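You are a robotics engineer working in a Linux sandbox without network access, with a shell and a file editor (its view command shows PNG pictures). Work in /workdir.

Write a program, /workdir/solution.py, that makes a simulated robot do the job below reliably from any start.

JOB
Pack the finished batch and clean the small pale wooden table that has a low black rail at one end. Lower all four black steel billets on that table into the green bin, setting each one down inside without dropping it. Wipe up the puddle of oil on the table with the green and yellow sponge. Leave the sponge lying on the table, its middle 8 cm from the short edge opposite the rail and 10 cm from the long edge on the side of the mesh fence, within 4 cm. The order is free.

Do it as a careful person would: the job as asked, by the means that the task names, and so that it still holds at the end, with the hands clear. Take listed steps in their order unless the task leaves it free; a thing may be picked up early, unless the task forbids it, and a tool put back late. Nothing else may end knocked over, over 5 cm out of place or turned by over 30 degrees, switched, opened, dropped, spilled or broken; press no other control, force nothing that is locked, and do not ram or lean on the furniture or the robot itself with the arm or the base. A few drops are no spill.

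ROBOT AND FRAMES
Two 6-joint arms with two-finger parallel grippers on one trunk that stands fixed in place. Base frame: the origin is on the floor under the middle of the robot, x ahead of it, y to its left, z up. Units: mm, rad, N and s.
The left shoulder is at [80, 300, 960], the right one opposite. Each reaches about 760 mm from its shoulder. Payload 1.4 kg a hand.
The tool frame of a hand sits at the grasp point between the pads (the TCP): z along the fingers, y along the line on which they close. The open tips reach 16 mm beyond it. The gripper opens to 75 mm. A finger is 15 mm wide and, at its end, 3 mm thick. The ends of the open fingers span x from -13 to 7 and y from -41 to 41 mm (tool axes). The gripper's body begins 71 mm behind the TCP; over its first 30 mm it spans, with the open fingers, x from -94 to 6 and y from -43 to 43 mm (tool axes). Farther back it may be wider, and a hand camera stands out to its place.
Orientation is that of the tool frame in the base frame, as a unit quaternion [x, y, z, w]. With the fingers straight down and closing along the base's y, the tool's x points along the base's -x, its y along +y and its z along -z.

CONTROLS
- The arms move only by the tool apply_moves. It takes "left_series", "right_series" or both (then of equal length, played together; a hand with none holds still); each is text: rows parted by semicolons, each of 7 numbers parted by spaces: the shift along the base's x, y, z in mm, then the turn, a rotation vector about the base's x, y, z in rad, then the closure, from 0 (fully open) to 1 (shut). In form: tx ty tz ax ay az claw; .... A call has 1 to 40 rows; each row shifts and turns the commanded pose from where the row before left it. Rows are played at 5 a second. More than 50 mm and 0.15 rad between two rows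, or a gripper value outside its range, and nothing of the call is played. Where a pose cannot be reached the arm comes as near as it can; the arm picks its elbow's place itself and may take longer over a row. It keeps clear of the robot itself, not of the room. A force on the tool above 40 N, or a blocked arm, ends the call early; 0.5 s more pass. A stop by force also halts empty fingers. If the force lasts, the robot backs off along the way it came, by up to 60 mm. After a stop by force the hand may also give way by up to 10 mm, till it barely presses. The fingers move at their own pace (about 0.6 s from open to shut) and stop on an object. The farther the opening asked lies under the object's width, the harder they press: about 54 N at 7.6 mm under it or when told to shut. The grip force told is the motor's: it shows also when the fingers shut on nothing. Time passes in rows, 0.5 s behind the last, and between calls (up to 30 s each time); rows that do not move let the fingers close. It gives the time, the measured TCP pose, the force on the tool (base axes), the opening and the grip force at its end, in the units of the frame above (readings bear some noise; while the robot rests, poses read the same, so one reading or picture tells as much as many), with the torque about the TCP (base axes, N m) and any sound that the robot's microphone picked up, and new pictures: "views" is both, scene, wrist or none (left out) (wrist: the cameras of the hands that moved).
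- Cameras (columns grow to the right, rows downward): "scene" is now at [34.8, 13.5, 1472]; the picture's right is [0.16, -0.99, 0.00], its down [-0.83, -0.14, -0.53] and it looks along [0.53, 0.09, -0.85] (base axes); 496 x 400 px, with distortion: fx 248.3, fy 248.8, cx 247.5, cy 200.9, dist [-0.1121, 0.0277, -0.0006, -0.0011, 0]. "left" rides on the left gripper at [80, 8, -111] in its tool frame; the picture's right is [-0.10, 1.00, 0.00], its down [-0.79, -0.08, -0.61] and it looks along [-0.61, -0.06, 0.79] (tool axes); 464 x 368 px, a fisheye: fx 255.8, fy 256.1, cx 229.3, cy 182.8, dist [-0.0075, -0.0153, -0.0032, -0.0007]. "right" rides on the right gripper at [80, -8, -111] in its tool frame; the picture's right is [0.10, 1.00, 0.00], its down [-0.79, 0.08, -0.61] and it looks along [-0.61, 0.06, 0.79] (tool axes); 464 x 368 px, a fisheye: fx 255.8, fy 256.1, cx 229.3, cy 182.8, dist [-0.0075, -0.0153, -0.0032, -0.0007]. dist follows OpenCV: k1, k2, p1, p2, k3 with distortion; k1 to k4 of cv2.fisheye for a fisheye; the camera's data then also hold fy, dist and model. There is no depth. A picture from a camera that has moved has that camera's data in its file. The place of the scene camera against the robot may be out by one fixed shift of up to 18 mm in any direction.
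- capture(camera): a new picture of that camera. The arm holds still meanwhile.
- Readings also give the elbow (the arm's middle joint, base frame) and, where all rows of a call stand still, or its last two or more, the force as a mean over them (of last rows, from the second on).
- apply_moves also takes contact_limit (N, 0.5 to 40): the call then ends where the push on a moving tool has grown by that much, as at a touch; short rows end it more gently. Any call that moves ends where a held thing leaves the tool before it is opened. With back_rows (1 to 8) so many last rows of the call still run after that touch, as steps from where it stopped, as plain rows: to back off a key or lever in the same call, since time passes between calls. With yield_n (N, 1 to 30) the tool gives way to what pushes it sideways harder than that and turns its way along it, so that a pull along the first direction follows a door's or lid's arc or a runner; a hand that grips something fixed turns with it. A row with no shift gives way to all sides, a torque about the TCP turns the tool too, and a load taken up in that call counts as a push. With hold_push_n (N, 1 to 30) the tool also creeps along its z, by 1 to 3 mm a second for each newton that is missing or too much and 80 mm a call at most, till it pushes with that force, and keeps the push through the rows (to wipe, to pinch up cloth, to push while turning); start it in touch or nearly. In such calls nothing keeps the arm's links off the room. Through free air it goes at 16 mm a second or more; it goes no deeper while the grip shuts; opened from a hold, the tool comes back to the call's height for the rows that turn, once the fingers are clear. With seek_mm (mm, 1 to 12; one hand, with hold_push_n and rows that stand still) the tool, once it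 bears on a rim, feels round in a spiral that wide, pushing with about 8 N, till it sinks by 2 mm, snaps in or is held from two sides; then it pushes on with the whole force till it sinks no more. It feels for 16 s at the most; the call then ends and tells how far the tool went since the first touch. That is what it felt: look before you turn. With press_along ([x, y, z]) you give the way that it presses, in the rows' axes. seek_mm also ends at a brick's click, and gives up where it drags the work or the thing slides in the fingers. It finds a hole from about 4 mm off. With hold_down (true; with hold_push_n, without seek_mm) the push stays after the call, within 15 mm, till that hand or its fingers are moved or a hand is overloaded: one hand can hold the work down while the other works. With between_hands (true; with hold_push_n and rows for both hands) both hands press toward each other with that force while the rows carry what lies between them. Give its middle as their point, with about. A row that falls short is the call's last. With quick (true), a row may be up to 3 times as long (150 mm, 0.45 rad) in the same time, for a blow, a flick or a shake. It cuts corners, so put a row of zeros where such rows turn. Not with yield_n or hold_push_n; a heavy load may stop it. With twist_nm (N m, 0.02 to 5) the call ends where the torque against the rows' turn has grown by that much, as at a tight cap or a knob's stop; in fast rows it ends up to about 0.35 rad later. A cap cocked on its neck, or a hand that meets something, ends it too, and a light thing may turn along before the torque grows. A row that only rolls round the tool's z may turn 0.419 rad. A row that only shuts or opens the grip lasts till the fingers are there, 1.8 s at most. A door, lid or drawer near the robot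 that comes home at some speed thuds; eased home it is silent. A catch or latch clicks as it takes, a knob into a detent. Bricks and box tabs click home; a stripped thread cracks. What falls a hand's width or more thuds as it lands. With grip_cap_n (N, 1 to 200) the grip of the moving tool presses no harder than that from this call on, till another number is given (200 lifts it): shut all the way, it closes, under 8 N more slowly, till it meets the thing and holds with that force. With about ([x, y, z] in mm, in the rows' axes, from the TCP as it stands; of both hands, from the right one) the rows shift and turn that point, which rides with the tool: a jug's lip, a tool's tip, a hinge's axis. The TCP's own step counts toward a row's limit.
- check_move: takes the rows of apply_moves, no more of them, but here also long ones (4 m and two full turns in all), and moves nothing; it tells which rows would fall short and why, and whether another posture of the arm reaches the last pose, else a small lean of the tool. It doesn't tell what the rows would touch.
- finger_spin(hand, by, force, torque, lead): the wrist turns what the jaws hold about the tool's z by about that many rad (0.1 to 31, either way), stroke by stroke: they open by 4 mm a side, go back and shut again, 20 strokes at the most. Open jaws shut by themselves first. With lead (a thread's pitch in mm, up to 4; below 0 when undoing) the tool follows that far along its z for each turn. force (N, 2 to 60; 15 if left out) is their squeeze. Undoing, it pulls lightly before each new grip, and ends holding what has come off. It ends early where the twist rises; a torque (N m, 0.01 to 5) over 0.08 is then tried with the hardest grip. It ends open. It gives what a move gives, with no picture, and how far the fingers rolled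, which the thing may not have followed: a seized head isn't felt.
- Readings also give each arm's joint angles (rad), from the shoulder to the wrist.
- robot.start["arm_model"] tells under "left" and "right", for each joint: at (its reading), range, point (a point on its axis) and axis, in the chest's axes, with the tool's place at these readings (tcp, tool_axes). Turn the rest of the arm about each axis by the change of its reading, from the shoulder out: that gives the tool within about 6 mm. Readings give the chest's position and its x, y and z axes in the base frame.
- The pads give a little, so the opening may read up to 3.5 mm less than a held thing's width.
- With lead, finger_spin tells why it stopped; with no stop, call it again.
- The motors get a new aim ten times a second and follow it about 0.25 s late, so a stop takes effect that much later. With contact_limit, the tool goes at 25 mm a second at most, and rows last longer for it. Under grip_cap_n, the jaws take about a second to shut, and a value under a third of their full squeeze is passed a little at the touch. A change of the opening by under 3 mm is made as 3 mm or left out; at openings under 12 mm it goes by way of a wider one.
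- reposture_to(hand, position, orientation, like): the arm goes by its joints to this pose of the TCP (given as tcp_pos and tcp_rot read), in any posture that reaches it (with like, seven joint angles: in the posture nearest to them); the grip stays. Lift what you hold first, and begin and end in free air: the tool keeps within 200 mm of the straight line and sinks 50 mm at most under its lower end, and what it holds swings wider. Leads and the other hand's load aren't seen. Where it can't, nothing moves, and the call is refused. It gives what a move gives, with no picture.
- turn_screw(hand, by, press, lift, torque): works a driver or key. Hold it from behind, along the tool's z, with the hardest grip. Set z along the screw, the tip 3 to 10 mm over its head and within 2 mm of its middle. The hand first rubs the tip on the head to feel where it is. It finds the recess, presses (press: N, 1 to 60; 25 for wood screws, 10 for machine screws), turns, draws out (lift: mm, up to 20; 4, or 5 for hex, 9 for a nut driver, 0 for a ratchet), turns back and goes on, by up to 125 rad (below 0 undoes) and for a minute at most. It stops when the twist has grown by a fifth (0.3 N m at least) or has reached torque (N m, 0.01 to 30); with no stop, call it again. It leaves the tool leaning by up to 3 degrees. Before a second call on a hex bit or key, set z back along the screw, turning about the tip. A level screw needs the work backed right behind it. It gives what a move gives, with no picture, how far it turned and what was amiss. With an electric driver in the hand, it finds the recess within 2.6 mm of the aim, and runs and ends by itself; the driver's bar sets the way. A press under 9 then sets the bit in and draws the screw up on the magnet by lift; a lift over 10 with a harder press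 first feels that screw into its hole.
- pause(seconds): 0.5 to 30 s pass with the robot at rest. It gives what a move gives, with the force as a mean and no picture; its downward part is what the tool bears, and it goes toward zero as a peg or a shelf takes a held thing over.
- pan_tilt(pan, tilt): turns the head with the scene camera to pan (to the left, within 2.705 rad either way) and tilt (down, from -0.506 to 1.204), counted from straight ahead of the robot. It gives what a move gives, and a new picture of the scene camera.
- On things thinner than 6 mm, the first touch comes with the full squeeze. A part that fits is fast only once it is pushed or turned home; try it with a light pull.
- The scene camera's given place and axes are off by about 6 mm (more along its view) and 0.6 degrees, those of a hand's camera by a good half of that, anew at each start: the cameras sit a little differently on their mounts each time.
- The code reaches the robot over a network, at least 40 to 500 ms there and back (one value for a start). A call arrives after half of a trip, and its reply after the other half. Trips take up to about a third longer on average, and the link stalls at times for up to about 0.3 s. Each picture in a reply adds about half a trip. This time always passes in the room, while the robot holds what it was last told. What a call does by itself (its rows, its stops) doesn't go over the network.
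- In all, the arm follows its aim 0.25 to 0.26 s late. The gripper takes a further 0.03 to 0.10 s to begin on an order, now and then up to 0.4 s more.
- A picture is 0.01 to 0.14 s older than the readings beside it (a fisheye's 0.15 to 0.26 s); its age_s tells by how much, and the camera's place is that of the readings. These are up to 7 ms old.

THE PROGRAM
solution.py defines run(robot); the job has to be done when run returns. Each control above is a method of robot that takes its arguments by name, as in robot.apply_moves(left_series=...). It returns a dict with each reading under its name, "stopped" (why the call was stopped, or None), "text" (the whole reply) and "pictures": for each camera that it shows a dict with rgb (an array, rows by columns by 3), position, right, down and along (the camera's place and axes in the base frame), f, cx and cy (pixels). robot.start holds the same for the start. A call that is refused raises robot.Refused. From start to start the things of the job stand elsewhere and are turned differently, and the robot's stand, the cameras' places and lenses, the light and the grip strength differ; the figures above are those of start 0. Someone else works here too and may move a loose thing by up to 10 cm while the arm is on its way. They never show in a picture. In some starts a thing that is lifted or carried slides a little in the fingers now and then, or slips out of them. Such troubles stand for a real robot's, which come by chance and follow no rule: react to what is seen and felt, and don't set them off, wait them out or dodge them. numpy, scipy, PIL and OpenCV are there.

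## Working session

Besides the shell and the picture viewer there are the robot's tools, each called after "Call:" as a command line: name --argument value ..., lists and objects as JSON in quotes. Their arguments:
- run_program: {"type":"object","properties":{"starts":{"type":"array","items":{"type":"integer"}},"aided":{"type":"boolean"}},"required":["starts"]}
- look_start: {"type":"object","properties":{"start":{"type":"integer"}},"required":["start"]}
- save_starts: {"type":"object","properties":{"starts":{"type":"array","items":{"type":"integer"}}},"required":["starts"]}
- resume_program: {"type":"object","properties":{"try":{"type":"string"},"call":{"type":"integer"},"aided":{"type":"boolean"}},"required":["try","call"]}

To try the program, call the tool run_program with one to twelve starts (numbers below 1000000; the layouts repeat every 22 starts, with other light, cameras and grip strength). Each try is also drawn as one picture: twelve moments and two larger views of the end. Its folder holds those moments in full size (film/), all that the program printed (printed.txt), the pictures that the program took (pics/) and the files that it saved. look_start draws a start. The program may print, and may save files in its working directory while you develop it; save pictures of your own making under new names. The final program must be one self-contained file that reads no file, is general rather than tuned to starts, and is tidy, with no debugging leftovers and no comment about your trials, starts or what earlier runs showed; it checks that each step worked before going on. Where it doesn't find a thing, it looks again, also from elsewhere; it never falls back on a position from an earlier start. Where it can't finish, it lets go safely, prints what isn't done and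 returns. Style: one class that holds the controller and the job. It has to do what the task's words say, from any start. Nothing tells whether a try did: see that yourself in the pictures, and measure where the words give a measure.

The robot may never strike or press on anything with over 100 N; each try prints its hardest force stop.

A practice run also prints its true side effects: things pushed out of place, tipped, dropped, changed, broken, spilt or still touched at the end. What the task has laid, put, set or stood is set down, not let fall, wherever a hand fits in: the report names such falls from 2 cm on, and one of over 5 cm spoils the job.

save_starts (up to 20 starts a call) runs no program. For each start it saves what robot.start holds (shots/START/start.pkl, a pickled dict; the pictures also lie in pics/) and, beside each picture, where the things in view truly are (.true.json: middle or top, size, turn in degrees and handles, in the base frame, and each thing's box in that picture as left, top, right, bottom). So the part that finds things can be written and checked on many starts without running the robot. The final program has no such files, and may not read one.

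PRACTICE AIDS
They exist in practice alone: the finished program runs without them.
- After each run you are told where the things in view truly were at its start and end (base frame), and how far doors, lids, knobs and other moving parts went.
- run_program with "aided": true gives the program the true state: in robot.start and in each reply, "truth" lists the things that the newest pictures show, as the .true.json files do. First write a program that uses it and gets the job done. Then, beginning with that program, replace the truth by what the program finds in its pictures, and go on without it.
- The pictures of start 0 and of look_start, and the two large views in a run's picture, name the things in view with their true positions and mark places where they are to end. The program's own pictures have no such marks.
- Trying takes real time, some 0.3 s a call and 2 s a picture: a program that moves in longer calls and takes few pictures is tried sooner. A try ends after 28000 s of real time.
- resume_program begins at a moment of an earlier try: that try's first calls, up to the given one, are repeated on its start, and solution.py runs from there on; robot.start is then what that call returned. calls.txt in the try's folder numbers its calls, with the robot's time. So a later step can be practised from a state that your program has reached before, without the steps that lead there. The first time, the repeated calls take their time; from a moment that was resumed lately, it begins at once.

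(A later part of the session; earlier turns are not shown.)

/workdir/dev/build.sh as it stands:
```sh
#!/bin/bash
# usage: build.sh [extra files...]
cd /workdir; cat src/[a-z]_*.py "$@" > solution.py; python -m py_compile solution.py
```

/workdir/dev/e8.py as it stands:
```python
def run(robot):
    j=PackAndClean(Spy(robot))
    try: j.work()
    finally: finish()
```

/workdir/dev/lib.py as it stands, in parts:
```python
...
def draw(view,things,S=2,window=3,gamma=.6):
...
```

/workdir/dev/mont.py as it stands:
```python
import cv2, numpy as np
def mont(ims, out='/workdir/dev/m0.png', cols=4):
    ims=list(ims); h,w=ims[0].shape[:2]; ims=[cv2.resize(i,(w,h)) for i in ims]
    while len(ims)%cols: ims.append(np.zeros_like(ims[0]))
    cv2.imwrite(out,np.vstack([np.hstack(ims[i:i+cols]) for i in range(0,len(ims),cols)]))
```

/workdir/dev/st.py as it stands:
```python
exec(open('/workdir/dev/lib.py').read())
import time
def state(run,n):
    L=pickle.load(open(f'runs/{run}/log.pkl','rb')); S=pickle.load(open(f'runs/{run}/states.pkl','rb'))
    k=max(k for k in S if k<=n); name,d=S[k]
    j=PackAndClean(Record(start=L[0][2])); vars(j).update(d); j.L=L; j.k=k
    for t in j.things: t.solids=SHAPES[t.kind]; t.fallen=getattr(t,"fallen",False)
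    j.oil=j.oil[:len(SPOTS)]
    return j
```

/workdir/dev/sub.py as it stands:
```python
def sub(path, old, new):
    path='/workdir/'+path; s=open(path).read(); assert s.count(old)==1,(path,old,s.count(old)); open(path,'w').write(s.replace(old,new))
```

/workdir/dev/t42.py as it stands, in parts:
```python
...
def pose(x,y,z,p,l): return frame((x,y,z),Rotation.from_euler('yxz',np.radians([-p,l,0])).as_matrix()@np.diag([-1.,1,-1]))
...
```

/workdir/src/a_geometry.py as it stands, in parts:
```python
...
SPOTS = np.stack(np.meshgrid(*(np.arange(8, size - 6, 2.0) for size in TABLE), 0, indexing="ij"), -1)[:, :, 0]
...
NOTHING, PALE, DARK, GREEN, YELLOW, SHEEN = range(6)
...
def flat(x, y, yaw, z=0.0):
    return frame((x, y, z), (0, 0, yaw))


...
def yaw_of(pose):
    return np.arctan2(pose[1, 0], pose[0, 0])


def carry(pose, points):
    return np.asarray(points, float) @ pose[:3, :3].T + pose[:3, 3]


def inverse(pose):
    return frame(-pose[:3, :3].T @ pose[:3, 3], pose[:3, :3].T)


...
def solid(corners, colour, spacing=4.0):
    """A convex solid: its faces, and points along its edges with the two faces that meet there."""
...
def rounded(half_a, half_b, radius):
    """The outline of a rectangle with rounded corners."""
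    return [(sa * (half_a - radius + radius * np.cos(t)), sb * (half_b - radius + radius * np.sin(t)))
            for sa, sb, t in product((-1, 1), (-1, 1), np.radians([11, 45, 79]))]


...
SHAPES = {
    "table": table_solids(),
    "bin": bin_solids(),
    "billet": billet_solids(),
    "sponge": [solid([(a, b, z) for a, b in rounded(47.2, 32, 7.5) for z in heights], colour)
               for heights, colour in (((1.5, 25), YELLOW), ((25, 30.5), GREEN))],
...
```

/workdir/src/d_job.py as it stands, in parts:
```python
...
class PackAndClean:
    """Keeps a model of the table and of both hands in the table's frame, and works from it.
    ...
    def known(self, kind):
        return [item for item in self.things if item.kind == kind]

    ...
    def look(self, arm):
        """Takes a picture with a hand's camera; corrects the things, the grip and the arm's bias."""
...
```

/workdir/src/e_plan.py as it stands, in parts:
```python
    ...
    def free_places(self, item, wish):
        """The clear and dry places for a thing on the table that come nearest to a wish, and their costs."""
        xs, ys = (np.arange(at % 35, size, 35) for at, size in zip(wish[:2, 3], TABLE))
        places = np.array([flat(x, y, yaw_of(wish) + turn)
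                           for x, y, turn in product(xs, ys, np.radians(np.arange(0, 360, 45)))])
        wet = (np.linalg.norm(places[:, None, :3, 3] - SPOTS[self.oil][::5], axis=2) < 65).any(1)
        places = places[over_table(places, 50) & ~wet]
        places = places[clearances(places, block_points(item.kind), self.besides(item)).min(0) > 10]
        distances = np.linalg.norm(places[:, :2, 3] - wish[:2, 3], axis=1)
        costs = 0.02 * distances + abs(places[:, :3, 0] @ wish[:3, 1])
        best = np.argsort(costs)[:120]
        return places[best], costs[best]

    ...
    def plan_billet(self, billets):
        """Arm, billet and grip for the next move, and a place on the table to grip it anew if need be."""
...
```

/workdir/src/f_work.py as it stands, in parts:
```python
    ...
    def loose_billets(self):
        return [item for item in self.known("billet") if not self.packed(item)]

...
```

```bash
cd /workdir && sed -n 1,52p runs/030_start120/notes.txt | cut -c1-220; grep -h "PLAN" runs/029_*/notes.txt runs/030_start113/notes.txt; grep -h "PLAN" runs/01[679]*/notes.txt runs/02[01234]*/notes.txt | grep -v "stage None" | sed 's/.*stage//' | awk '{print $(NF-1)}' | sort | uniq -c
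```

```text
>> find_the_table
  2 go l [320. 320. 220.] [ 0.  0. -0.] off [-1.5 -0.3 -0.3] [-0.1  0.4 -0.2] F [3.6 0.1 2. ] op 75.0 el 1.84 t 3.0
  4 go r [ 320. -320.  220.] [ 0.  0. -0.] off [0.3 0.9 0.1] [-0.   0.1 -0. ] F [3.6 0.7 0.8] op 75.0 el 1.84 t 6.1
>> search
  7 go r [ 70. 174. 205.] [ 5.7  0.  -0. ] off [ 0.4 -1.5 -2.3] [ 0. -0. -0.] F [-2.6 -3.3 -1.4] op 75.0 el 1.43 t 13.4
  9 look r [ 66.5 158.1 211.5] [ 4.  -0.   2.1] d [ -4.  -14.4   8.8] [-0.1  1.8  2.1] sd [1.8 2.1 1. ] tab118/99 bin69/77 spo38/95 bil50/94 bil50/99 bil50/99 bil25/99 0.4s
 11 go r [120. 104. 205.] [ 5.7  0.  -0. ] off [-3.3 -1.  -1.1] [-0.6  0.4  0. ] F [-4.4 -2.1 -0.9] op 75.0 el 1.46 t 17.1
 13 look r [114.9 104.8 204.5] [ 5.2 -0.5  0.4] d [-2.2  1.5  0.1] [0.  0.2 0.4] sd [1.2 1.2 0.7] tab64/97 bin115/83 spo70/97 bil52/99 bil53/94 bil44/99 bil24/99 0.1s
 15 go r [  81.2 -185.8  208. ] [0. 0. 0.] off [0.6 0.6 1.4] [ 0.3 -0.6 -0. ] F [-2.6  1.7 -0.5] op 75.0 el 1.83 t 21.9
 17 go l [ 70. 174. 205.] [ 5.7  0.  -0. ] off [ 0.4 -1.6  0.4] [-0.3 -0.3 -0. ] F [-3.1  5.1 -0.8] op 75.0 el 1.23 t 25.6
 19 look l [ 71.1 184.  212.1] [3.1 5.  0.1] d [ 0.7 11.6  6.8] [5.2 3.  0.3] sd [1.6 1.5 0.8] tab116/99 bin97/89 spo27/95 bil50/99 bil50/99 bil49/99 bil27/99 0.4s
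 21 go l [120. 244. 205.] [ 5.7  0.  -0. ] off [-0.7  0.  -0.8] [0.5 0.3 0. ] F [ 2.4 -2.8  0.8] op 75.0 el 1.43 t 29.3
 23 look l [118.6 242.  203.4] [ 5.   0.6 -0.1] d [-0.6 -2.  -0.8] [ 0.1  0.4 -0.1] sd [0.8 0.9 0.6] tab77/98 bin131/99 spo67/98 bil44/99 bil52/99 bil48/99 bil20/99 0.2s
>> pack_billet
PLAN right [ 77.3 145.1] [16.   0.   0.2] stage (array([ 77.3, 145.1]), 135) 2.6s
>> pick
 25 go l [ 81.  534.2 208. ] [0. 0. 0.] off [1.5 0.1 0. ] [-0.3 -0.3 -0.3] F [-0.1 -0.7 -0.9] op 75.0 el 1.91 t 36.8
 27 go r [ 70. 174. 205.] [ 5.7  0.  -0. ] off [1.2 0.2 0. ] [0.1 0.3 0.2] F [-3.  -4.  -0.6] op 75.0 el 1.39 t 40.8
 29 look r [ 73.2 172.8 204.5] [ 5.5 -0.1 -0.2] d [ 2.  -1.5 -0.5] [-0.2 -0.2 -0.4] sd [1.  1.2 0.6] tab124/99 bin93/80 spo58/99 bil52/96 bil52/99 bil51/98 bil27/99 0.2s
 31 go r [ 77.7 145.2 125.6] [16.   0.   0.3] off [-1.3  0.5  1.3] [-0.1 -0.1  0.1] F [-0.6 -0.4  1.6] op 54.0 el 1.86 t 45.3
 33 look r [ 76.2 146.5 127.7] [16.  -0.3  0.8] d [-0.6  0.4  0.8] [-0.2  0.2  0.4] sd [0.6 0.9 0.5] tab89/85 bin97/90 spo61/97 bil64/99 bil64/98 bil64/99 bil29/97 0.2s
 35 go r [ 77.7 145.1  60.6] [16.   0.   0.1] off [-0.5  0.8 -1.2] [ 0.   0.1 -0. ] F [-0.5  0.6  1.9] op 54.0 el 1.97 t 50.0
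 37 look r [ 77.1 145.4  60. ] [16.   0.   0.1] d [-0.  -0.5  0.6] [-0.  -0.1 -0. ] sd [0.3 0.6 0.4] tab98/97 bin53/90 spo29/98 bil68/99 bil72/93 bil72/96 bil29/99 0.1s
 39 go r [ 77.3 145.2  25.6] [16.   0.   0.1] off [ 0.9  0.1 -0.8] [ 0.1 -0.2 -0.2] F [0.8 0.8 1.4] op 54.0 el 2.00 t 53.6
 41 look r [ 77.7 144.1  24.1] [16. -0. -0.] d [ 0.1 -0.6 -0.3] [-0.1  0.   0.1] sd [0.2 0.6 0.4] tab103/99 bin27/99 spo2/99 bil58/93 bil64/92 bil58/94 bil22/99 0.1s
 44 go r [ 77.5 144.6  68.1] [15.9  0.1  0. ] off [1.1 0.7 0.4] [ 0.2 -0.3 -0.1] F [  0.6   0.2 -10.4] op 32.8 el 1.96 t 59.3
 46 look r [ 78.  145.3  67.1] [16.   0.3 -0.2] d [-0.6 -0.1 -1.5] [ 0.   0.2 -0.1] sd [0.3 0.7 0.4] tab93/97 bin67/91 spo29/99 bil71/99 bil71/97 bil29/99 bil31/93 0.2s
      load [ 77.7 145.4  43.4] [ 0.3 -0.1 -0.2] pad [ 4.2  0.  17.5] true-model [-0.7 -0.7  1.3] tilt 0
SET table [ 77.3 145.1   0. ] [  0.    0.  134.9]
 48 go r [ 77.  145.3  68.7] [ 15.9   0.  134.9] off [ 1.  -0.8 -0. ] [ 0.2 -0.2  0.1] F [-3.2 -2.4 -6.6] op 32.8 el 1.87 t 68.2
 50 look r [ 78.8 144.7  69.2] [ 15.7  -0.  134.5] d [0.8 0.2 0.6] [-0.3  0.  -0.5] sd [0.8 0.7 0.5] tab64/98 bin94/88 bil39/80 bil48/97 bil17/94 bil30/99 0.1s
      load [ 79.1 144.4  45.5] [ -0.    0.2 134.5] pad [ 4.2  0.  17.5] true-model [-0.1  0.1  0.2] tilt 1
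 52 go r [ 77.  145.3  31.7] [ 15.9  -0.  134.9] off [-1.   0.1  0.3] [ 0.2 -0.3  0.3] F [-0.3 -0.3 -4.9] op 32.8 el 1.92 t 72.1
 54 go r [ 77.  145.3  20.7] [ 15.9  -0.  134.9] off [ 0.7 -0.   2.9] [ 0.2  0.1 -0.3] F [-2.9 -3.7 -2.8] op 32.8 el 1.92 t 74.2
 56 go r [ 77.8 145.3  23.6] [ 16.1  -0.1 134.7] off [-0.9 -0.2 -1.1] [-0.2  0.6 -0.2] F [-2.5 -1.6  3.9] op 32.8 el 1.91 t 76.3
LETGO inbin [-209.2 -120.8   22.5] [ 16.4   0.4 134.7] tip 72.7 fbase 47.9 body 40.0 motor 51.1 wrist 59.2 stalk 59.3 cam 97.4 | bin [286.4 265.3] -0.2
 59 go r [ 78.5 146.5  67.5] [ 16.2  -0.1 134.6] off [-1.8 -2.4 -4.4] [-0.4  0.4  0.1] F [ 0.3 -0.8 -2.3] op 44.8 el 1.88 t 80.8
 61 look r [ 77.4 143.5  63. ] [ 16.3   0.5 134.6] d [ 0.8 -0.7 -0.1] [0.1 0.  0. ] sd [0.7 0.6 0.4] tab74/93 bin90/89 bil38/81 bil47/95 bil15/88 bil65/90 0.1s
  truth let(75,68,16|0,0) bin(286,265,62|0,0) let(78,143,16|-225,0) let(72,221,16|0,0) let(62,328,16|0,0) nge(216,75,16|None,None) 
  model bin(285,265,0|0) spo(215,75,0|90) bil(72,222,0|0) bil(75,68,0|0) bil(62,330,0|0) bil(77,144,0|134)
>> pack_billet
PLAN left [ 77.4 144.8] [ 28.    0.  -45.1] stage None 1.8s
>> pick
 63 go r [  81.2 -185.8  208. ] [0. 0. 0.] off [-1.   0.7 -0.4] [0.  0.3 0.2] F [-2.5  0.9 -1.1] op 44.8 el 1.85 t 92.6
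 65 go l [ 70. 174. 205.] [ 5.7  0.  -0. ] off [-0.   1.   1.5] [-0.1 -0.  -0.1] F [-3.1  3.1 -1.5] op 75.0 el 1.37 t 96.5
 67 look l [ 71.6 176.7 206.4] [ 5.7 -0.1  0. ] d [ 1.6  1.7 -0. ] [-0.   0.   0.1] sd [0.9 1.1 0.6] tab121/99 bin106/92 spo56/99 bil51/98 bil49/99 bil27/99 bil52/84 0.2s
 69 go l [ 76.9 145.7 124.7] [ 28.   0. -45.] off [-0.9 -2.2  0.1] [-0.1 -0.2 -0.2] F [-1.   0.2  1.5] op 54.0 el 1.90 t 102.5
 71 look l [ 78.  141.8 122. ] [ 27.7  -0.1 -45.5] d [ 2.1 -1.8 -2. ] [ 0.1  0.4 -0.4] sd [0.6 0.7 0.6] tab79/99 bin119/91 spo76/99 bil27/96 bil63/99 bil50/98 0.1s
 73 go l [ 76.4 145.5 118. ] [ 28.    0.  -44.8] off [-1.7  0.8 -2.5] [ 0.3  0.2 -0.3] F [ 2.4 -1.9 -0.6] op 54.0 el 1.93 t 106.0
 75 go l [ 76.4 145.5  59.7] [ 28.    0.  -44.8] off [0.5 0.5 0.6] [0.2 0.  0.3] F [-0.4  0.4  2.2] op 54.0 el 2.00 t 108.9
 77 look l [ 77.8 144.8  59.4] [ 27.9  -0.1 -44.7] d [ 0.9 -1.1 -0.9] [-0.2  0.1 -0.2] sd [0.5 0.6 0.5] tab54/99 bin70/98 spo47/90 bil49/95 bil38/99 bil65/0 1.0s
  !! pick raised: RuntimeError('the billet is no longer where it was')
PLAN left [ 77.3 144.5] [12.   0.   0.3] stage (array([ 77.3, 144.5]), 45) 2.4s
PLAN left [ 78.1 146.3] [28.   0.  45.2] stage None 1.7s
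PLAN right [ 72.1 221.3] [12.  0. -0.] stage (array([ 72.1, 221.3]), 134) 4.0s
PLAN left [ 70.  221.2] [ 20.    0.  -46.1] stage None 1.6s
PLAN left [ 63.7 329.3] [ 4.   0.  -0.7] stage None 1.3s
PLAN left [75.2 68.4] [ 4.   0.  -0.3] stage None 1.1s
PLAN left [ 77.2 145.1] [16.  -0.   0.2] stage (array([ 77.2, 145.1]), -45) 2.4s
PLAN left [ 80.  141.8] [ 24.    0.  -45.1] stage None 1.7s
PLAN left [ 71.8 221.4] [4.  0.  0.2] stage (array([ 71.8, 221.4]), -135) 3.7s
PLAN left [ 71.6 220. ] [24.   0.  44.4] stage None 1.4s
PLAN left [ 53.9 166.8] [   8.     0.  -135.8] stage (array([ 53.9, 166.8]), -91) 3.9s
PLAN left [ 56.3 168. ] [ 24.    0.  -90.5] stage None 1.4s
PLAN left [ 64.4 326.6] [ 8.   0.  -0.2] stage None 1.2s
PLAN left [74.9 68.8] [ 4.   0.  -0.5] stage None 1.0s
PLAN left [ 72.6 221. ] [44.  -0.  -0.1] stage None 1.6s
PLAN left [ 77.6 144.7] [44.  -0.   0.4] stage None 1.5s
PLAN left [ 61.9 328. ] [16.   0.  -0.1] stage None 1.2s
PLAN right [74.6 69.2] [24.   0.  -0.3] stage None 0.9s
PLAN left [ 77.3 144.6] [12.   0.   0.2] stage (array([ 77.3, 144.6]), 45) 2.5s
PLAN left [ 78.8 144.6] [28.   0.  44.7] stage None 1.7s
PLAN left [104.9 136.4] [28.   0.  -0.8] stage None 1.6s
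PLAN left [ 72.4 221.6] [ 4.   0.  -0.3] stage (array([ 72.4, 221.6]), -136) 3.9s
PLAN left [ 72.  220.5] [20.   0.  44.5] stage None 1.3s
PLAN left [ 63.2 328.8] [ 4.   0.  -0.2] stage None 1.3s
PLAN left [75.  68.5] [ 4.   0.  -0.1] stage None 1.0s
      8 -1)
      1 -128)
      1 -135)
      1 -45)
      1 -46)
      1 -90)
      9 0)
     11 135)
      1 44)
     22 45)
      1 52)
      8 7)
      1 90)
```

```bash
cd /workdir && cat > dev/t46.py <<'EOF'
exec(open('/workdir/dev/lib.py').read())
import copy as C, os
old=sys.argv[1]=='old'
if old: SHAPES['billet']=[solid([(x, k * a, 16.5 + k * b) for a, b in rounded(16.05, 16.05, 5.7) for x, k in [(-49.3, 0.61), (-37.6, 1), (46.9, 1),(49,.89)]], DARK)]
PackAndClean.rest=lambda s,a:None
T=[]; E=[]
for run in sorted(glob.glob('runs/0*')):
    if not os.path.exists(run+'/states.pkl') or run[5:8]<'016' or run.endswith('030_start120'): continue
    txt=open(run+'/notes.txt').read()
    if not any(s in txt for s in (' 135) ',' 134) ','-135) ','-136) ','-128) ')): continue
    L=pickle.load(open(run+'/log.pkl','rb')); S=pickle.load(open(run+'/states.pkl','rb'))
    if not L[0][2].get('truth'): continue
    O=np.array([294,-235.6,720]) if any(t['name']=='billet table' and t['top'][0]>480 for t in L[0][2]['truth']) else np.array([244,-185.6,720])
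    for n in sorted(S):
        if n>=len(L) or L[n][0]!='capture': continue
        name,d=C.deepcopy(S[n]); j=PackAndClean(Record(start=L[0][2],capture=lambda camera:L[n][2])); vars(j).update(d)
        arm=[a for a in j.arms if a.name==name][0]
        for t in j.things+([arm.load] if arm.load else []): t.solids=SHAPES[t.kind]; t.fallen=False
        j.oil=j.oil[:len(SPOTS)]
        tr=[t for t in L[n][2].get('truth') or [] if t['name']=='ground steel billet']
        if arm.load or not tr: continue
        tcp=j.tcp(arm)
        if tcp[2,3]>135: continue
        t=min(tr,key=lambda t:np.linalg.norm((np.array(t['centre'])-O-tcp[:3,3])[:2])); c=np.array(t['centre'])-O; ty=np.radians(t['yaw']-90)
        if np.linalg.norm(c[:2]-tcp[:2,3])>12 or c[2]>18.5: continue
        if np.array([np.cos(ty),np.sin(ty),0])@tcp[:3,0]<0.3: continue
        it=min(j.known('billet'),key=lambda b:np.linalg.norm(b.pose[:2,3]-c[:2]))
        it.pose=flat(*(c[:2]+(1,-1)),ty)
        v=j.look(arm)
        e=carry(inverse(it.pose),c)[:2]; E.append([*abs(e),it.seen])
        print(run[5:],n,'z %d'%tcp[2,3],'err',e,'yaw %.0f'%((np.degrees(yaw_of(it.pose)-ty)+180)%360-180),'seen %d/%d'%(it.shown,100*it.seen))
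        if tcp[2,3]<40: T.append(draw(v,j.things,1.2))
print(np.mean(E,0)*(1,1,100),np.max(E,0),np.min(E,0)*100)
if not old: mont([t[:330,100:460] for t in T[:15]],cols=5)
EOF
python dev/t46.py old | tail -1; python dev/t46.py new
```

```text
021_start24 59 z 22 err [ 0.4 -0.2] yaw -0 seen 38/70
016_start5 40 z 123 err [1.3 0.2] yaw 0 seen 52/86
016_start5 42 z 58 err [0.4 0.4] yaw 0 seen 73/84
016_start5 44 z 25 err [0.6 0.2] yaw 0 seen 61/74
017_start10 79 z 128 err [-0.1 -1.1] yaw -0 seen 64/99
017_start10 81 z 58 err [ 0.2 -1.5] yaw -0 seen 77/98
017_start10 83 z 26 err [ 0.2 -1.8] yaw -0 seen 80/81
017_start11 41 z 124 err [ 0.7 -0.4] yaw 0 seen 56/96
017_start11 44 z 59 err [ 0.4 -0.3] yaw 0 seen 73/93
017_start11 46 z 24 err [ 0.8 -0.2] yaw 0 seen 58/84
017_start7 89 z 122 err [0.7 0.6] yaw -0 seen 56/92
017_start7 91 z 60 err [0.9 1.1] yaw -0 seen 74/97
017_start7 93 z 24 err [0.8 1.3] yaw -0 seen 64/93
021_start24 52 z 124 err [ 0.7 -0.3] yaw 0 seen 59/93
021_start24 56 z 60 err [ 0.5 -0.2] yaw 0 seen 69/88
021_start24 59 z 22 err [ 0.8 -0.3] yaw -0 seen 48/77Traceback (most recent call last):
  File "/workdir/dev/t46.py", line 11, in <module>
    L=pickle.load(open(run+'/log.pkl','rb')); S=pickle.load(open(run+'/states.pkl','rb'))
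                                                ~~~~~~~~~~~^^^^^^^^^^^^^^^^^^^^^^^^^^^^^^
EOFError: Ran out of input
Traceback (most recent call last):
  File "/workdir/dev/t46.py", line 11, in <module>
    L=pickle.load(open(run+'/log.pkl','rb')); S=pickle.load(open(run+'/states.pkl','rb'))
                                                ~~~~~~~~~~~^^^^^^^^^^^^^^^^^^^^^^^^^^^^^^
EOFError: Ran out of input
```

```bash
cd /workdir && sed -i "s|if not os.path.exists(run+'/states.pkl') or|if not os.path.exists(run+'/states.pkl') or os.path.getsize(run+'/states.pkl')<100 or|" dev/t46.py && python dev/t46.py old > /tmp/old.txt 2>&1; python dev/t46.py new > /tmp/new.txt 2>&1; paste /tmp/old.txt <(cut -d' ' -f5- /tmp/new.txt) | cut -c1-150
```

```text
016_start5 40 z 123 err [0.8 0.2] yaw 0 seen 47/90	err [1.3 0.2] yaw 0 seen 52/86
016_start5 42 z 58 err [0.1 0.4] yaw 0 seen 63/70	err [0.4 0.4] yaw 0 seen 73/84
016_start5 44 z 25 err [0.3 0.2] yaw 0 seen 48/69	err [0.6 0.2] yaw 0 seen 61/74
017_start10 79 z 128 err [-0.3 -1.1] yaw -0 seen 65/85	err [-0.1 -1.1] yaw -0 seen 64/99
017_start10 81 z 58 err [-0.3 -1.4] yaw 0 seen 73/86	err [ 0.2 -1.5] yaw -0 seen 77/98
017_start10 83 z 26 err [ 0.  -1.8] yaw -0 seen 72/73	err [ 0.2 -1.8] yaw -0 seen 80/81
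017_start11 41 z 124 err [ 0.8 -0.4] yaw 0 seen 48/95	err [ 0.7 -0.4] yaw 0 seen 56/96
017_start11 44 z 59 err [ 0.4 -0.3] yaw 0 seen 63/79	err [ 0.4 -0.3] yaw 0 seen 73/93
017_start11 46 z 24 err [ 0.4 -0.2] yaw 0 seen 45/75	err [ 0.8 -0.2] yaw 0 seen 58/84
017_start7 89 z 122 err [0.9 0.7] yaw -0 seen 48/90	err [0.7 0.6] yaw -0 seen 56/92
017_start7 91 z 60 err [0.7 1.1] yaw -0 seen 64/83	err [0.9 1.1] yaw -0 seen 74/97
017_start7 93 z 24 err [0.7 1.3] yaw -0 seen 54/82	err [0.8 1.3] yaw -0 seen 64/93
021_start24 52 z 124 err [ 0.6 -0.2] yaw 0 seen 50/94	err [ 0.7 -0.3] yaw 0 seen 59/93
021_start24 56 z 60 err [ 0.4 -0.3] yaw 0 seen 63/77	err [ 0.5 -0.2] yaw 0 seen 69/88
021_start24 59 z 22 err [ 0.4 -0.2] yaw -0 seen 38/70	err [ 0.8 -0.3] yaw -0 seen 48/77
Traceback (most recent call last):	last):
  File "/workdir/dev/t46.py", line 11, in <module>	line 11, in <module>
    L=pickle.load(open(run+'/log.pkl','rb')); S=pickle.load(open(run+'/states.pkl','rb'))	L=pickle.load(open(run+'/log.pkl','rb')); S=pickle.load(open
EOFError: Ran out of input	input
```

```bash
cd /workdir && python - <<'EOF'
s=open('dev/t46.py').read()
s=s.replace("    L=pickle.load(open(run+'/log.pkl','rb')); S=pickle.load(open(run+'/states.pkl','rb'))\n","    try: L=pickle.load(open(run+'/log.pkl','rb')); S=pickle.load(open(run+'/states.pkl','rb'))\n    except Exception: continue\n")
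open('dev/t46.py','w').write(s)
EOF
python dev/t46.py old > /tmp/old.txt 2>&1; python dev/t46.py new > /tmp/new.txt 2>&1; paste /tmp/old.txt <(cut -d' ' -f5- /tmp/new.txt) | cut -c1-150 | tail -n +16; tail -1 /tmp/new.txt
```

```text
024_start33 54 z 124 err [0.8 0.2] yaw 0 seen 49/96	err [1.  0.1] yaw 0 seen 59/95
024_start33 57 z 59 err [0.7 0.5] yaw 0 seen 61/83	err [1.1 0.6] yaw -0 seen 70/95
024_start33 60 z 23 err [0.8 0.5] yaw -0 seen 38/75	err [1.2 0.4] yaw -0 seen 48/89
024_start34 86 z 124 err [0.7 0.5] yaw 0 seen 53/91	err [0.4 0.5] yaw 0 seen 61/93
024_start34 89 z 56 err [0.2 0.9] yaw -0 seen 69/82	err [0.6 1.1] yaw -0 seen 79/91
024_start34 92 z 24 err [ 0.1 -0.4] yaw -0 seen 52/68	err [-0.2 -0.4] yaw -0 seen 68/91
024_start35 202 z 127 err [-0.5  0. ] yaw -0 seen 60/93	err [-0.3  0.1] yaw -0 seen 64/99
024_start35 205 z 59 err [-0.8 -0.1] yaw 0 seen 73/86	err [-0.7 -0. ] yaw -0 seen 78/98
024_start35 208 z 23 err [-1.1 -0.1] yaw 0 seen 67/80	err [-1. -0.] yaw 0 seen 77/92
029_start113 149 z 125 err [0.6 0.4] yaw -0 seen 64/83	err [0.7 0.4] yaw -0 seen 63/94
029_start113 153 z 60 err [0.6 0.4] yaw -0 seen 71/84	err [0.9 0.4] yaw -0 seen 74/90
029_start113 157 z 25 err [0.5 0.6] yaw -0 seen 72/83	err [0.8 0.6] yaw -0 seen 80/91
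029_start120 140 z 127 err [-0.1 -0.7] yaw 0 seen 55/98	err [ 0.2 -0.6] yaw 0 seen 63/99
030_start113 191 z 125 err [-0.3 -1.1] yaw -0 seen 64/85	err [ 0.1 -1.1] yaw -0 seen 63/99
030_start113 195 z 60 err [-0.4 -1.2] yaw -0 seen 71/84	err [ 0.1 -1.2] yaw -0 seen 74/96
030_start113 199 z 25 err [-0.8 -0.9] yaw -0 seen 71/75	err [-0.3 -0.9] yaw -0 seen 80/80
[ 0.5  0.6 83.2] [1.1 1.8 1. ] [ 0.1  4.2 68.6]	91.6] [1.3 1.8 1. ] [ 6.7  2.9 74. ]
[ 0.6  0.6 91.6] [1.3 1.8 1. ] [ 6.7  2.9 74. ]
```

```bash
cd /workdir && cat dev/sub.py && python - <<'EOF'
exec(open('dev/sub.py').read())
sub('src/e_plan.py','''        costs = 0.02 * distances + abs(places[:, :3, 0] @ wish[:3, 1])
''','''        along, across = (places[:, :3, 0] @ wish[:3, :2]).T
        costs = 0.02 * distances + abs(across) + 0.3 * (1 - along)
''')
EOF
cat > dev/t47.py <<'EOF'
exec(open('/workdir/dev/st.py').read())
def ang(T): return np.degrees(Rotation.from_matrix(T[:3,:3]@np.diag([-1.,1,-1])).as_euler('yxz'))*(-1,1,1)
for run,n in (('030_start120',28),('030_start113',28),('029_start113',28),('029_start120',28),('029_start153',28),('024_start33',25),('024_start34',25),('021_start24',25)):
    j=state(run,n)
    r=j.plan_billet(j.loose_billets())
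    print(run,j.k,r[0].name,r[1].pose[:2,3],ang(r[1].pose@inverse(r[2])),'stage',None if r[3] is None else (r[3][:2,3],round(np.degrees(yaw_of(r[3])))))
EOF
python dev/t47.py
```

```text
def sub(path, old, new):
    path='/workdir/'+path; s=open(path).read(); assert s.count(old)==1,(path,old,s.count(old)); open(path,'w').write(s.replace(old,new))
030_start120 23 left [ 77.9 144.9] [16.   0.   0.2] stage (array([ 77.9, 144.9]), -45)
030_start113 27 left [ 77.3 144.6] [12.   0.   0.2] stage (array([ 77.3, 144.6]), 45)
029_start113 27 left [ 77.3 144.5] [12.   0.   0.3] stage (array([ 77.3, 144.5]), 45)
029_start120 27 left [ 77.2 145.1] [16.  -0.   0.2] stage (array([ 77.2, 145.1]), -45)
029_start153 27 left [ 72.6 221. ] [44.  -0.  -0.1] stage None
024_start33 23 left [ 77.5 144.7] [16.   0.   0.3] stage (array([ 77.5, 144.7]), -45)
024_start34 23 left [ 76.9 144.8] [12.   0.   0.3] stage (array([ 76.9, 144.8]), 45)
021_start24 23 left [ 77.4 144.8] [16.   0.   0.4] stage (array([ 77.4, 144.8]), 44)
```

```bash
cd /workdir && nproc && (python dev/t32.py 0 16 > /tmp/a.txt 2>&1 & python dev/t32.py 16 32 > /tmp/b.txt 2>&1 & python dev/t32.py 0 16 s > /tmp/c.txt 2>&1 & wait); cut -c1-250 /tmp/a.txt /tmp/b.txt /tmp/c.txt
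```

```text
2
0 ok l16(15/54) >t l32(15/54) e5 >b l24(8/54) e15 >b l8(15/54) e15 >b l8(12/54) e15 >b 17s
1 ok l16(15/54) >t l32(15/54) e5 >b MOVED billet [136. 145.] 12 gap 17 l40(10/54) >t l28(15/54) e15 >b l8(15/54) e15 >b l8(12/54) e15 >b 24s
2 ok l16(15/54) >t l32(15/54) e5 >b l24(8/54) e15 >b l8(15/54) e15 >b l8(12/54) e15 >b 17s
3 ok l16(15/54) >t l32(15/54) e5 >b l24(8/54) e15 >b l8(15/54) e15 >b MOVED billet [ 90. 169.] 2 gap 34 l24(15/54) >t l4(15/54) e15 >b 25s
4 ok l16(15/54) >t l32(15/54) e5 >b l24(8/54) e15 >b l8(15/54) e15 >b MOVED billet [107. 184.] 1 gap 17 l32(15/54) >t l4(13/54) e15 >b 25s
5 ok l16(15/54) >t l32(15/54) e5 >b l24(8/54) e15 >b l8(15/54) e15 >b MOVED billet [113. 234.] 14 gap 9 l40(14/54) >t l4(9/54) e15 >b 25s
6 ok l16(15/54) >t l32(15/54) e5 >b MOVED billet [101.  34.] -14 gap 31 l28(15/54) e15 >b l8(15/54) e15 >b l8(12/54) e15 >b 16s
7 ok l44(15/54) e0 >b l40(15/54) e0 >b l20(15/54) e15 >b l16(15/54) e15 >b 10s
8 ok l16(15/54) >t l32(15/54) e5 >b l24(8/54) e15 >b l8(15/54) e15 >b MOVED billet [121. 260.] 0 gap 3 r40(15/54) >t l4(15/54) e15 >b 24s
9 ok l16(15/54) >t l32(15/54) e5 >b MOVED billet [ 60. 152.] 7 gap 31 l20(11/54) >t l28(15/54) e15 >b l8(15/54) e15 >b l4(15/54) e15 >b 24s
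10 ok l16(15/54) >t l32(15/54) e5 >b l24(8/54) e15 >b l8(15/54) e15 >b MOVED billet [ 97. 175.] -10 gap 25 r32(13/54) >t l4(15/54) e15 >b 26s
11 ok MOVED billet [121. 123.] -11 gap 14 l32(9/46) e5 >b l24(8/54) e15 >b l8(15/54) e15 >b l8(12/54) e15 >b 18s
12 ok l16(15/54) >t l32(15/54) e5 >b l24(8/54) e15 >b MOVED billet [100. 301.] 10 gap 23 l8(12/54) e15 >b l32(15/54) >t l4(15/54) e15 >b 22s
13 ok l16(15/54) >t l32(15/54) e5 >b l24(8/54) e15 >b l8(15/54) e15 >b l8(12/54) e15 >b 14s
14 ok MOVED billet [101. 179.] 10 gap 5 l20(14/54) >t l32(15/54) e5 >b l12(15/54) >t l28(15/54) e15 >b l20(4/39) e15 >b r32(15/54) >t l4(15/54) e15 >b 42s
15 ok l44(15/54) e0 >b l40(15/54) e0 >b l20(15/54) e15 >b l16(15/54) e15 >b 6s
16 ok l16(15/54) >t l32(15/54) e5 >b l24(8/54) e15 >b MOVED billet [ 46. 281.] -10 gap 20 l8(8/46) e15 >b l4(14/54) e15 >b 18s
17 ok l16(15/54) >t l32(15/54) e5 >b l24(8/54) e15 >b l8(15/54) e15 >b MOVED billet [ 66. 144.] -13 gap 55 l4(15/54) e15 >b 18s
18 ok l16(15/54) >t l32(15/54) e5 >b l24(8/54) e15 >b l8(15/54) e15 >b l8(12/54) e15 >b 15s
19 ok l16(15/54) >t l32(15/54) e5 >b l24(8/54) e15 >b MOVED billet [ 51. 272.] 7 gap 16 l8(8/45) e15 >b l4(15/54) e15 >b 19s
20 ok l16(15/54) >t l32(15/54) e5 >b l24(8/54) e15 >b l8(15/54) e15 >b l8(12/54) e15 >b 18s
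21 ok l16(15/54) >t MOVED billet [154. 135.] 42 gap 6 l16(15/51) >t l32(15/54) e5 >b l20(11/54) >t l28(15/54) e15 >b l8(15/54) e15 >b l-12(7/46) >t l8(11/54) e15 >b 40s
22 ok l16(15/54) >t l32(15/54) e5 >b l24(8/54) e15 >b l8(15/54) e15 >b MOVED billet [117. 248.] 4 gap 7 l40(15/54) >t l4(15/54) e15 >b 22s
23 ok MOVED billet [65. 16.] -1 gap 70 l44(15/54) e0 >b l40(15/54) e0 >b l20(15/54) e15 >b r0(15/54) >t l16(14/54) e15 >b 16s
24 ok l16(15/54) >t l32(15/54) e5 >b MOVED billet [74. 23.] 8 gap 60 l20(11/54) >t l28(15/54) e15 >b l8(15/54) e15 >b r0(15/54) >t l4(15/54) e15 >b 30s
25 ok l16(15/54) >t l32(15/54) e5 >b l24(8/54) e15 >b MOVED billet [111. 293.] -9 gap 12 l8(12/54) e15 >b l36(13/54) >t l4(10/54) e15 >b 22s
26 ok l16(15/54) >t l32(15/54) e5 >b l24(8/54) e15 >b l8(15/54) e15 >b l8(12/54) e15 >b 17s
27 ok MOVED billet [ 54. 179.] 8 gap 3 l20(14/54) >t l32(15/54) e5 >b l12(15/54) >t l28(15/54) e15 >b l12(-1/39) e15 >b l8(12/54) e15 >b 45s
28 ok l16(15/54) >t l32(15/54) e5 >b l24(8/54) e15 >b MOVED billet [ 88. 275.] 8 gap 15 l24(8/46) >t l8(15/54) e15 >b l8(12/54) e15 >b 28s
29 ok l16(15/54) >t l32(15/54) e5 >b l24(8/54) e15 >b l8(15/54) e15 >b l8(12/54) e15 >b 10s
30 ok MOVED billet [122. 135.] -1 gap 14 l36(8/54) e0 >b l24(8/54) e15 >b l8(15/54) e15 >b l8(12/54) e15 >b 10s
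31 ok l44(15/54) e0 >b l40(15/54) e0 >b l20(15/54) e15 >b MOVED billet [ 43. 290.] 0 gap 82 l16(15/54) e15 >b 7s
0 ok MOVED sponge [305.  94.] 96 gap 49 r48(15/75) rub9.4 >t 23s
1 ok MOVED sponge [283.  53.] 79 gap 89 r36(15/75) rub7.8 >t 20s
2 ok MOVED sponge [199. 128.] 98 gap 15 r36(15/75) rub7.8 >t 20s
3 ok MOVED sponge [220. 120.] 98 gap 23 r36(15/75) rub7.8 >t 18s
4 ok MOVED sponge [120.  68.] 103 gap 74 r36(15/75) rub7.8 >t 19s
5 ok MOVED sponge [270.  94.] 86 gap 51 r36(15/75) rub7.8 >t 18s
6 ok MOVED sponge [176. 135.] 86 gap 12 r36(15/75) rub7.8 >t 18s
7 ok MOVED sponge [199. 126.] 100 gap 16 r44(15/75) rub7.1 >t 18s
8 ok MOVED sponge [275.  70.] 84 gap 74 r36(15/75) rub7.8 >t 18s
9 ok MOVED sponge [150.  81.] 77 gap 61 r36(15/75) rub7.8 >t 18s
10 ok MOVED sponge [167.  71.] 79 gap 72 r36(15/75) rub7.8 >t 20s
11 ok MOVED sponge [168.  75.] 92 gap 71 r36(15/75) rub7.8 >t 19s
12 ok MOVED sponge [268.  57.] 81 gap 86 r36(15/75) rub7.8 >t 20s
13 ok MOVED sponge [265. 101.] 102 gap 40 r36(15/75) rub7.8 >t 22s
14 ok MOVED sponge [127.  45.] 87 gap 100 r36(15/75) rub7.8 >t 20s
15 ok MOVED sponge [177.  56.] 79 gap 86 r44(15/75) rub7.1 >t 18s
```

```bash
cd /workdir && mkdir -p dev/bak/src_031 && cp src/*.py dev/bak/src_031/ && dev/build.sh dev/hooks.py dev/e8.py
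```

```text
(no output)
```

Call:
run_program --starts '[120,113,153,33]' --aided true

```text
start 120: the program ran to its end; ended at 517 s after 394 calls; force stops 0; side effects: none; picture: runs/031_start120/film.png
truly, at the start (base frame, mm): ground steel billet middle [319.0, -117.0, 736.0], turned 90.0 degrees; pass bin middle [530.0, 80.0, 782.0], turned 90.0 degrees; ground steel billet middle [321.0, -41.0, 736.0], turned 90.0 degrees; ground steel billet middle [316.0, 36.0, 736.0], turned 90.0 degrees; ground steel billet middle [306.0, 143.0, 736.0], turned 90.0 degrees; sponge middle [460.0, -110.0, 736.0]; billet table top [455.0, -12.0, 720.0], turned 90.0 degrees; short T-handle hex key middle [631.0, -458.0, 902.0], turned 125.0 degrees; bent T-handle hex key middle [687.0, -460.0, 872.0], turned 110.0 degrees; crumpled white rag middle [608.0, -525.0, 1040.0], its own corners [[645.0, -573.0, 1012.0], [654.0, -511.0, 1016.0], [584.0, -498.0, 1012.0], [573.0, -541.0, 1018.0]], 43% lying open; spare clamp jaw middle [581.0, -472.0, 1141.0], turned 88.0 degrees; long T-handle hex key middle [759.0, -453.0, 827.0], turned 102.0 degrees; spare clamp jaw middle [611.0, -515.0, 1156.0], turned 98.0 degrees; spare clamp jaw middle [592.0, -560.0, 1152.0], turned 125.0 degrees
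truly, at the end (base frame, mm): ground steel billet middle [583.0, 46.0, 740.0], turned 91.0 degrees; pass bin middle [530.0, 80.0, 782.0], turned 90.0 degrees; ground steel billet middle [582.0, 112.0, 740.0], turned 89.0 degrees; ground steel billet middle [477.0, 46.0, 740.0], turned 90.0 degrees; ground steel billet middle [476.0, 116.0, 740.0], turned 90.0 degrees; sponge middle [324.0, -84.0, 736.0]; billet table top [455.0, -12.0, 720.0], turned 90.0 degrees; short T-handle hex key middle [631.0, -458.0, 902.0], turned 125.0 degrees; crumpled white rag middle [608.0, -525.0, 1040.0], its own corners [[645.0, -573.0, 1012.0], [654.0, -511.0, 1016.0], [584.0, -498.0, 1012.0], [573.0, -541.0, 1018.0]], 43% lying open; spare clamp jaw middle [581.0, -472.0, 1141.0], turned 88.0 degrees; bent T-handle hex key middle [687.0, -460.0, 872.0], turned 110.0 degrees; spare clamp jaw middle [611.0, -515.0, 1156.0], turned 98.0 degrees; spare clamp jaw middle [592.0, -560.0, 1152.0], turned 125.0 degrees
Setback: the billet is no longer where it was.

start 113: the program ran to its end; ended at 597 s after 384 calls; force stops 0; side effects: none; picture: runs/031_start113/film.png
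truly, at the start (base frame, mm): ground steel billet middle [319.0, -117.0, 736.0], turned 90.0 degrees; pass bin middle [530.0, 80.0, 782.0], turned 90.0 degrees; ground steel billet middle [321.0, -41.0, 736.0], turned 90.0 degrees; ground steel billet middle [316.0, 36.0, 736.0], turned 90.0 degrees; ground steel billet middle [306.0, 143.0, 736.0], turned 90.0 degrees; sponge middle [460.0, -110.0, 736.0]; billet table top [455.0, -12.0, 720.0], turned 90.0 degrees; short T-handle hex key middle [631.0, -458.0, 902.0], turned 125.0 degrees; bent T-handle hex key middle [687.0, -460.0, 872.0], turned 110.0 degrees; crumpled white rag middle [608.0, -525.0, 1040.0], its own corners [[645.0, -573.0, 1012.0], [654.0, -511.0, 1016.0], [584.0, -498.0, 1012.0], [573.0, -541.0, 1018.0]], 43% lying open; long T-handle hex key middle [759.0, -453.0, 827.0], turned 102.0 degrees
truly, at the end (base frame, mm): ground steel billet middle [582.0, 48.0, 740.0], turned 91.0 degrees; pass bin middle [530.0, 80.0, 782.0], turned 90.0 degrees; ground steel billet middle [580.0, 111.0, 740.0], turned 89.0 degrees; ground steel billet middle [478.0, 114.0, 740.0], turned 90.0 degrees; ground steel billet middle [478.0, 46.0, 740.0], turned -89.0 degrees; sponge middle [324.0, -82.0, 736.0]; billet table top [455.0, -12.0, 720.0], turned 90.0 degrees; short T-handle hex key middle [631.0, -458.0, 902.0], turned 125.0 degrees; crumpled white rag middle [608.0, -525.0, 1040.0], its own corners [[645.0, -573.0, 1012.0], [654.0, -511.0, 1016.0], [584.0, -498.0, 1012.0], [573.0, -541.0, 1018.0]], 43% lying open; spare clamp jaw middle [581.0, -472.0, 1141.0], turned 88.0 degrees; bent T-handle hex key middle [687.0, -460.0, 872.0], turned 110.0 degrees; spare clamp jaw middle [611.0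, -515.0, 1156.0], turned 98.0 degrees; spare clamp jaw middle [592.0, -560.0, 1152.0], turned 125.0 degrees
Setback: the billet is no longer where it was.

start 153: the program ran to its end; ended at 385 s after 298 calls; force stops 0; side effects: none; picture: runs/031_start153/film.png
truly, at the start (base frame, mm): ground steel billet middle [369.0, -167.0, 736.0], turned 90.0 degrees; pass bin middle [580.0, 30.0, 782.0], turned 90.0 degrees; ground steel billet middle [371.0, -91.0, 736.0], turned 90.0 degrees; ground steel billet middle [366.0, -14.0, 736.0], turned 90.0 degrees; ground steel billet middle [356.0, 93.0, 736.0], turned 90.0 degrees; sponge middle [510.0, -160.0, 736.0]; billet table top [505.0, -62.0, 720.0], turned 90.0 degrees; short T-handle hex key middle [681.0, -508.0, 902.0], turned 125.0 degrees; spare clamp jaw middle [631.0, -522.0, 1141.0], turned 88.0 degrees; crumpled white rag middle [658.0, -575.0, 1040.0], its own corners [[695.0, -623.0, 1012.0], [704.0, -561.0, 1016.0], [634.0, -548.0, 1012.0], [623.0, -591.0, 1018.0]], 43% lying open; bent T-handle hex key middle [737.0, -510.0, 872.0], turned 110.0 degrees
truly, at the end (base frame, mm): ground steel billet middle [529.0, 57.0, 740.0], turned 90.0 degrees; pass bin middle [580.0, 30.0, 782.0], turned 90.0 degrees; ground steel billet middle [633.0, 64.0, 740.0], turned 91.0 degrees; ground steel billet middle [638.0, -4.0, 740.0], turned 88.0 degrees; ground steel billet middle [527.0, -4.0, 740.0], turned 90.0 degrees; sponge middle [372.0, -132.0, 736.0]; billet table top [505.0, -62.0, 720.0], turned 90.0 degrees; short T-handle hex key middle [681.0, -508.0, 902.0], turned 125.0 degrees; spare clamp jaw middle [631.0, -522.0, 1141.0], turned 88.0 degrees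; crumpled white rag middle [658.0, -575.0, 1040.0], its own corners [[695.0, -623.0, 1012.0], [704.0, -561.0, 1016.0], [634.0, -548.0, 1012.0], [623.0, -591.0, 1018.0]], 43% lying open; spare clamp jaw middle [661.0, -565.0, 1156.0], turned 98.0 degrees; spare clamp jaw middle [642.0, -610.0, 1152.0], turned 125.0 degrees; bent T-handle hex key middle [737.0, -510.0, 872.0], turned 110.0 degrees

start 33: the program ran to its end; ended at 499 s after 333 calls; force stops 0; side effects: none; picture: runs/031_start33/film.png
truly, at the start (base frame, mm): ground steel billet middle [319.0, -117.0, 736.0], turned 90.0 degrees; pass bin middle [530.0, 80.0, 782.0], turned 90.0 degrees; ground steel billet middle [321.0, -41.0, 736.0], turned 90.0 degrees; ground steel billet middle [316.0, 36.0, 736.0], turned 90.0 degrees; ground steel billet middle [306.0, 143.0, 736.0], turned 90.0 degrees; sponge middle [460.0, -110.0, 736.0]; billet table top [455.0, -12.0, 720.0], turned 90.0 degrees; short T-handle hex key middle [631.0, -458.0, 902.0], turned 125.0 degrees; bent T-handle hex key middle [687.0, -460.0, 872.0], turned 110.0 degrees; crumpled white rag middle [608.0, -525.0, 1040.0], its own corners [[645.0, -573.0, 1012.0], [654.0, -511.0, 1016.0], [584.0, -498.0, 1012.0], [573.0, -541.0, 1018.0]], 43% lying open; long T-handle hex key middle [759.0, -453.0, 827.0], turned 102.0 degrees
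truly, at the end (base frame, mm): ground steel billet middle [582.0, 115.0, 740.0], turned 91.0 degrees; pass bin middle [530.0, 81.0, 782.0], turned 90.0 degrees; ground steel billet middle [582.0, 51.0, 740.0], turned 89.0 degrees; ground steel billet middle [478.0, 115.0, 740.0], turned 90.0 degrees; ground steel billet middle [477.0, 48.0, 740.0], turned 90.0 degrees; sponge middle [323.0, -81.0, 736.0]; billet table top [455.0, -12.0, 720.0], turned 90.0 degrees; short T-handle hex key middle [631.0, -458.0, 902.0], turned 125.0 degrees; crumpled white rag middle [608.0, -525.0, 1040.0], its own corners [[645.0, -573.0, 1012.0], [654.0, -511.0, 1016.0], [584.0, -498.0, 1012.0], [573.0, -541.0, 1018.0]], 43% lying open; spare clamp jaw middle [581.0, -472.0, 1141.0], turned 88.0 degrees; bent T-handle hex key middle [687.0, -460.0, 872.0], turned 110.0 degrees; spare clamp jaw middle [611.0, -515.0, 1156.0], turned 98.0 degrees; spare clamp jaw middle [592.0, -560.0, 1152.0], turned 125.0 degrees; long T-handle hex key middle [759.0, -453.0, 827.0], turned 102.0 degrees
```

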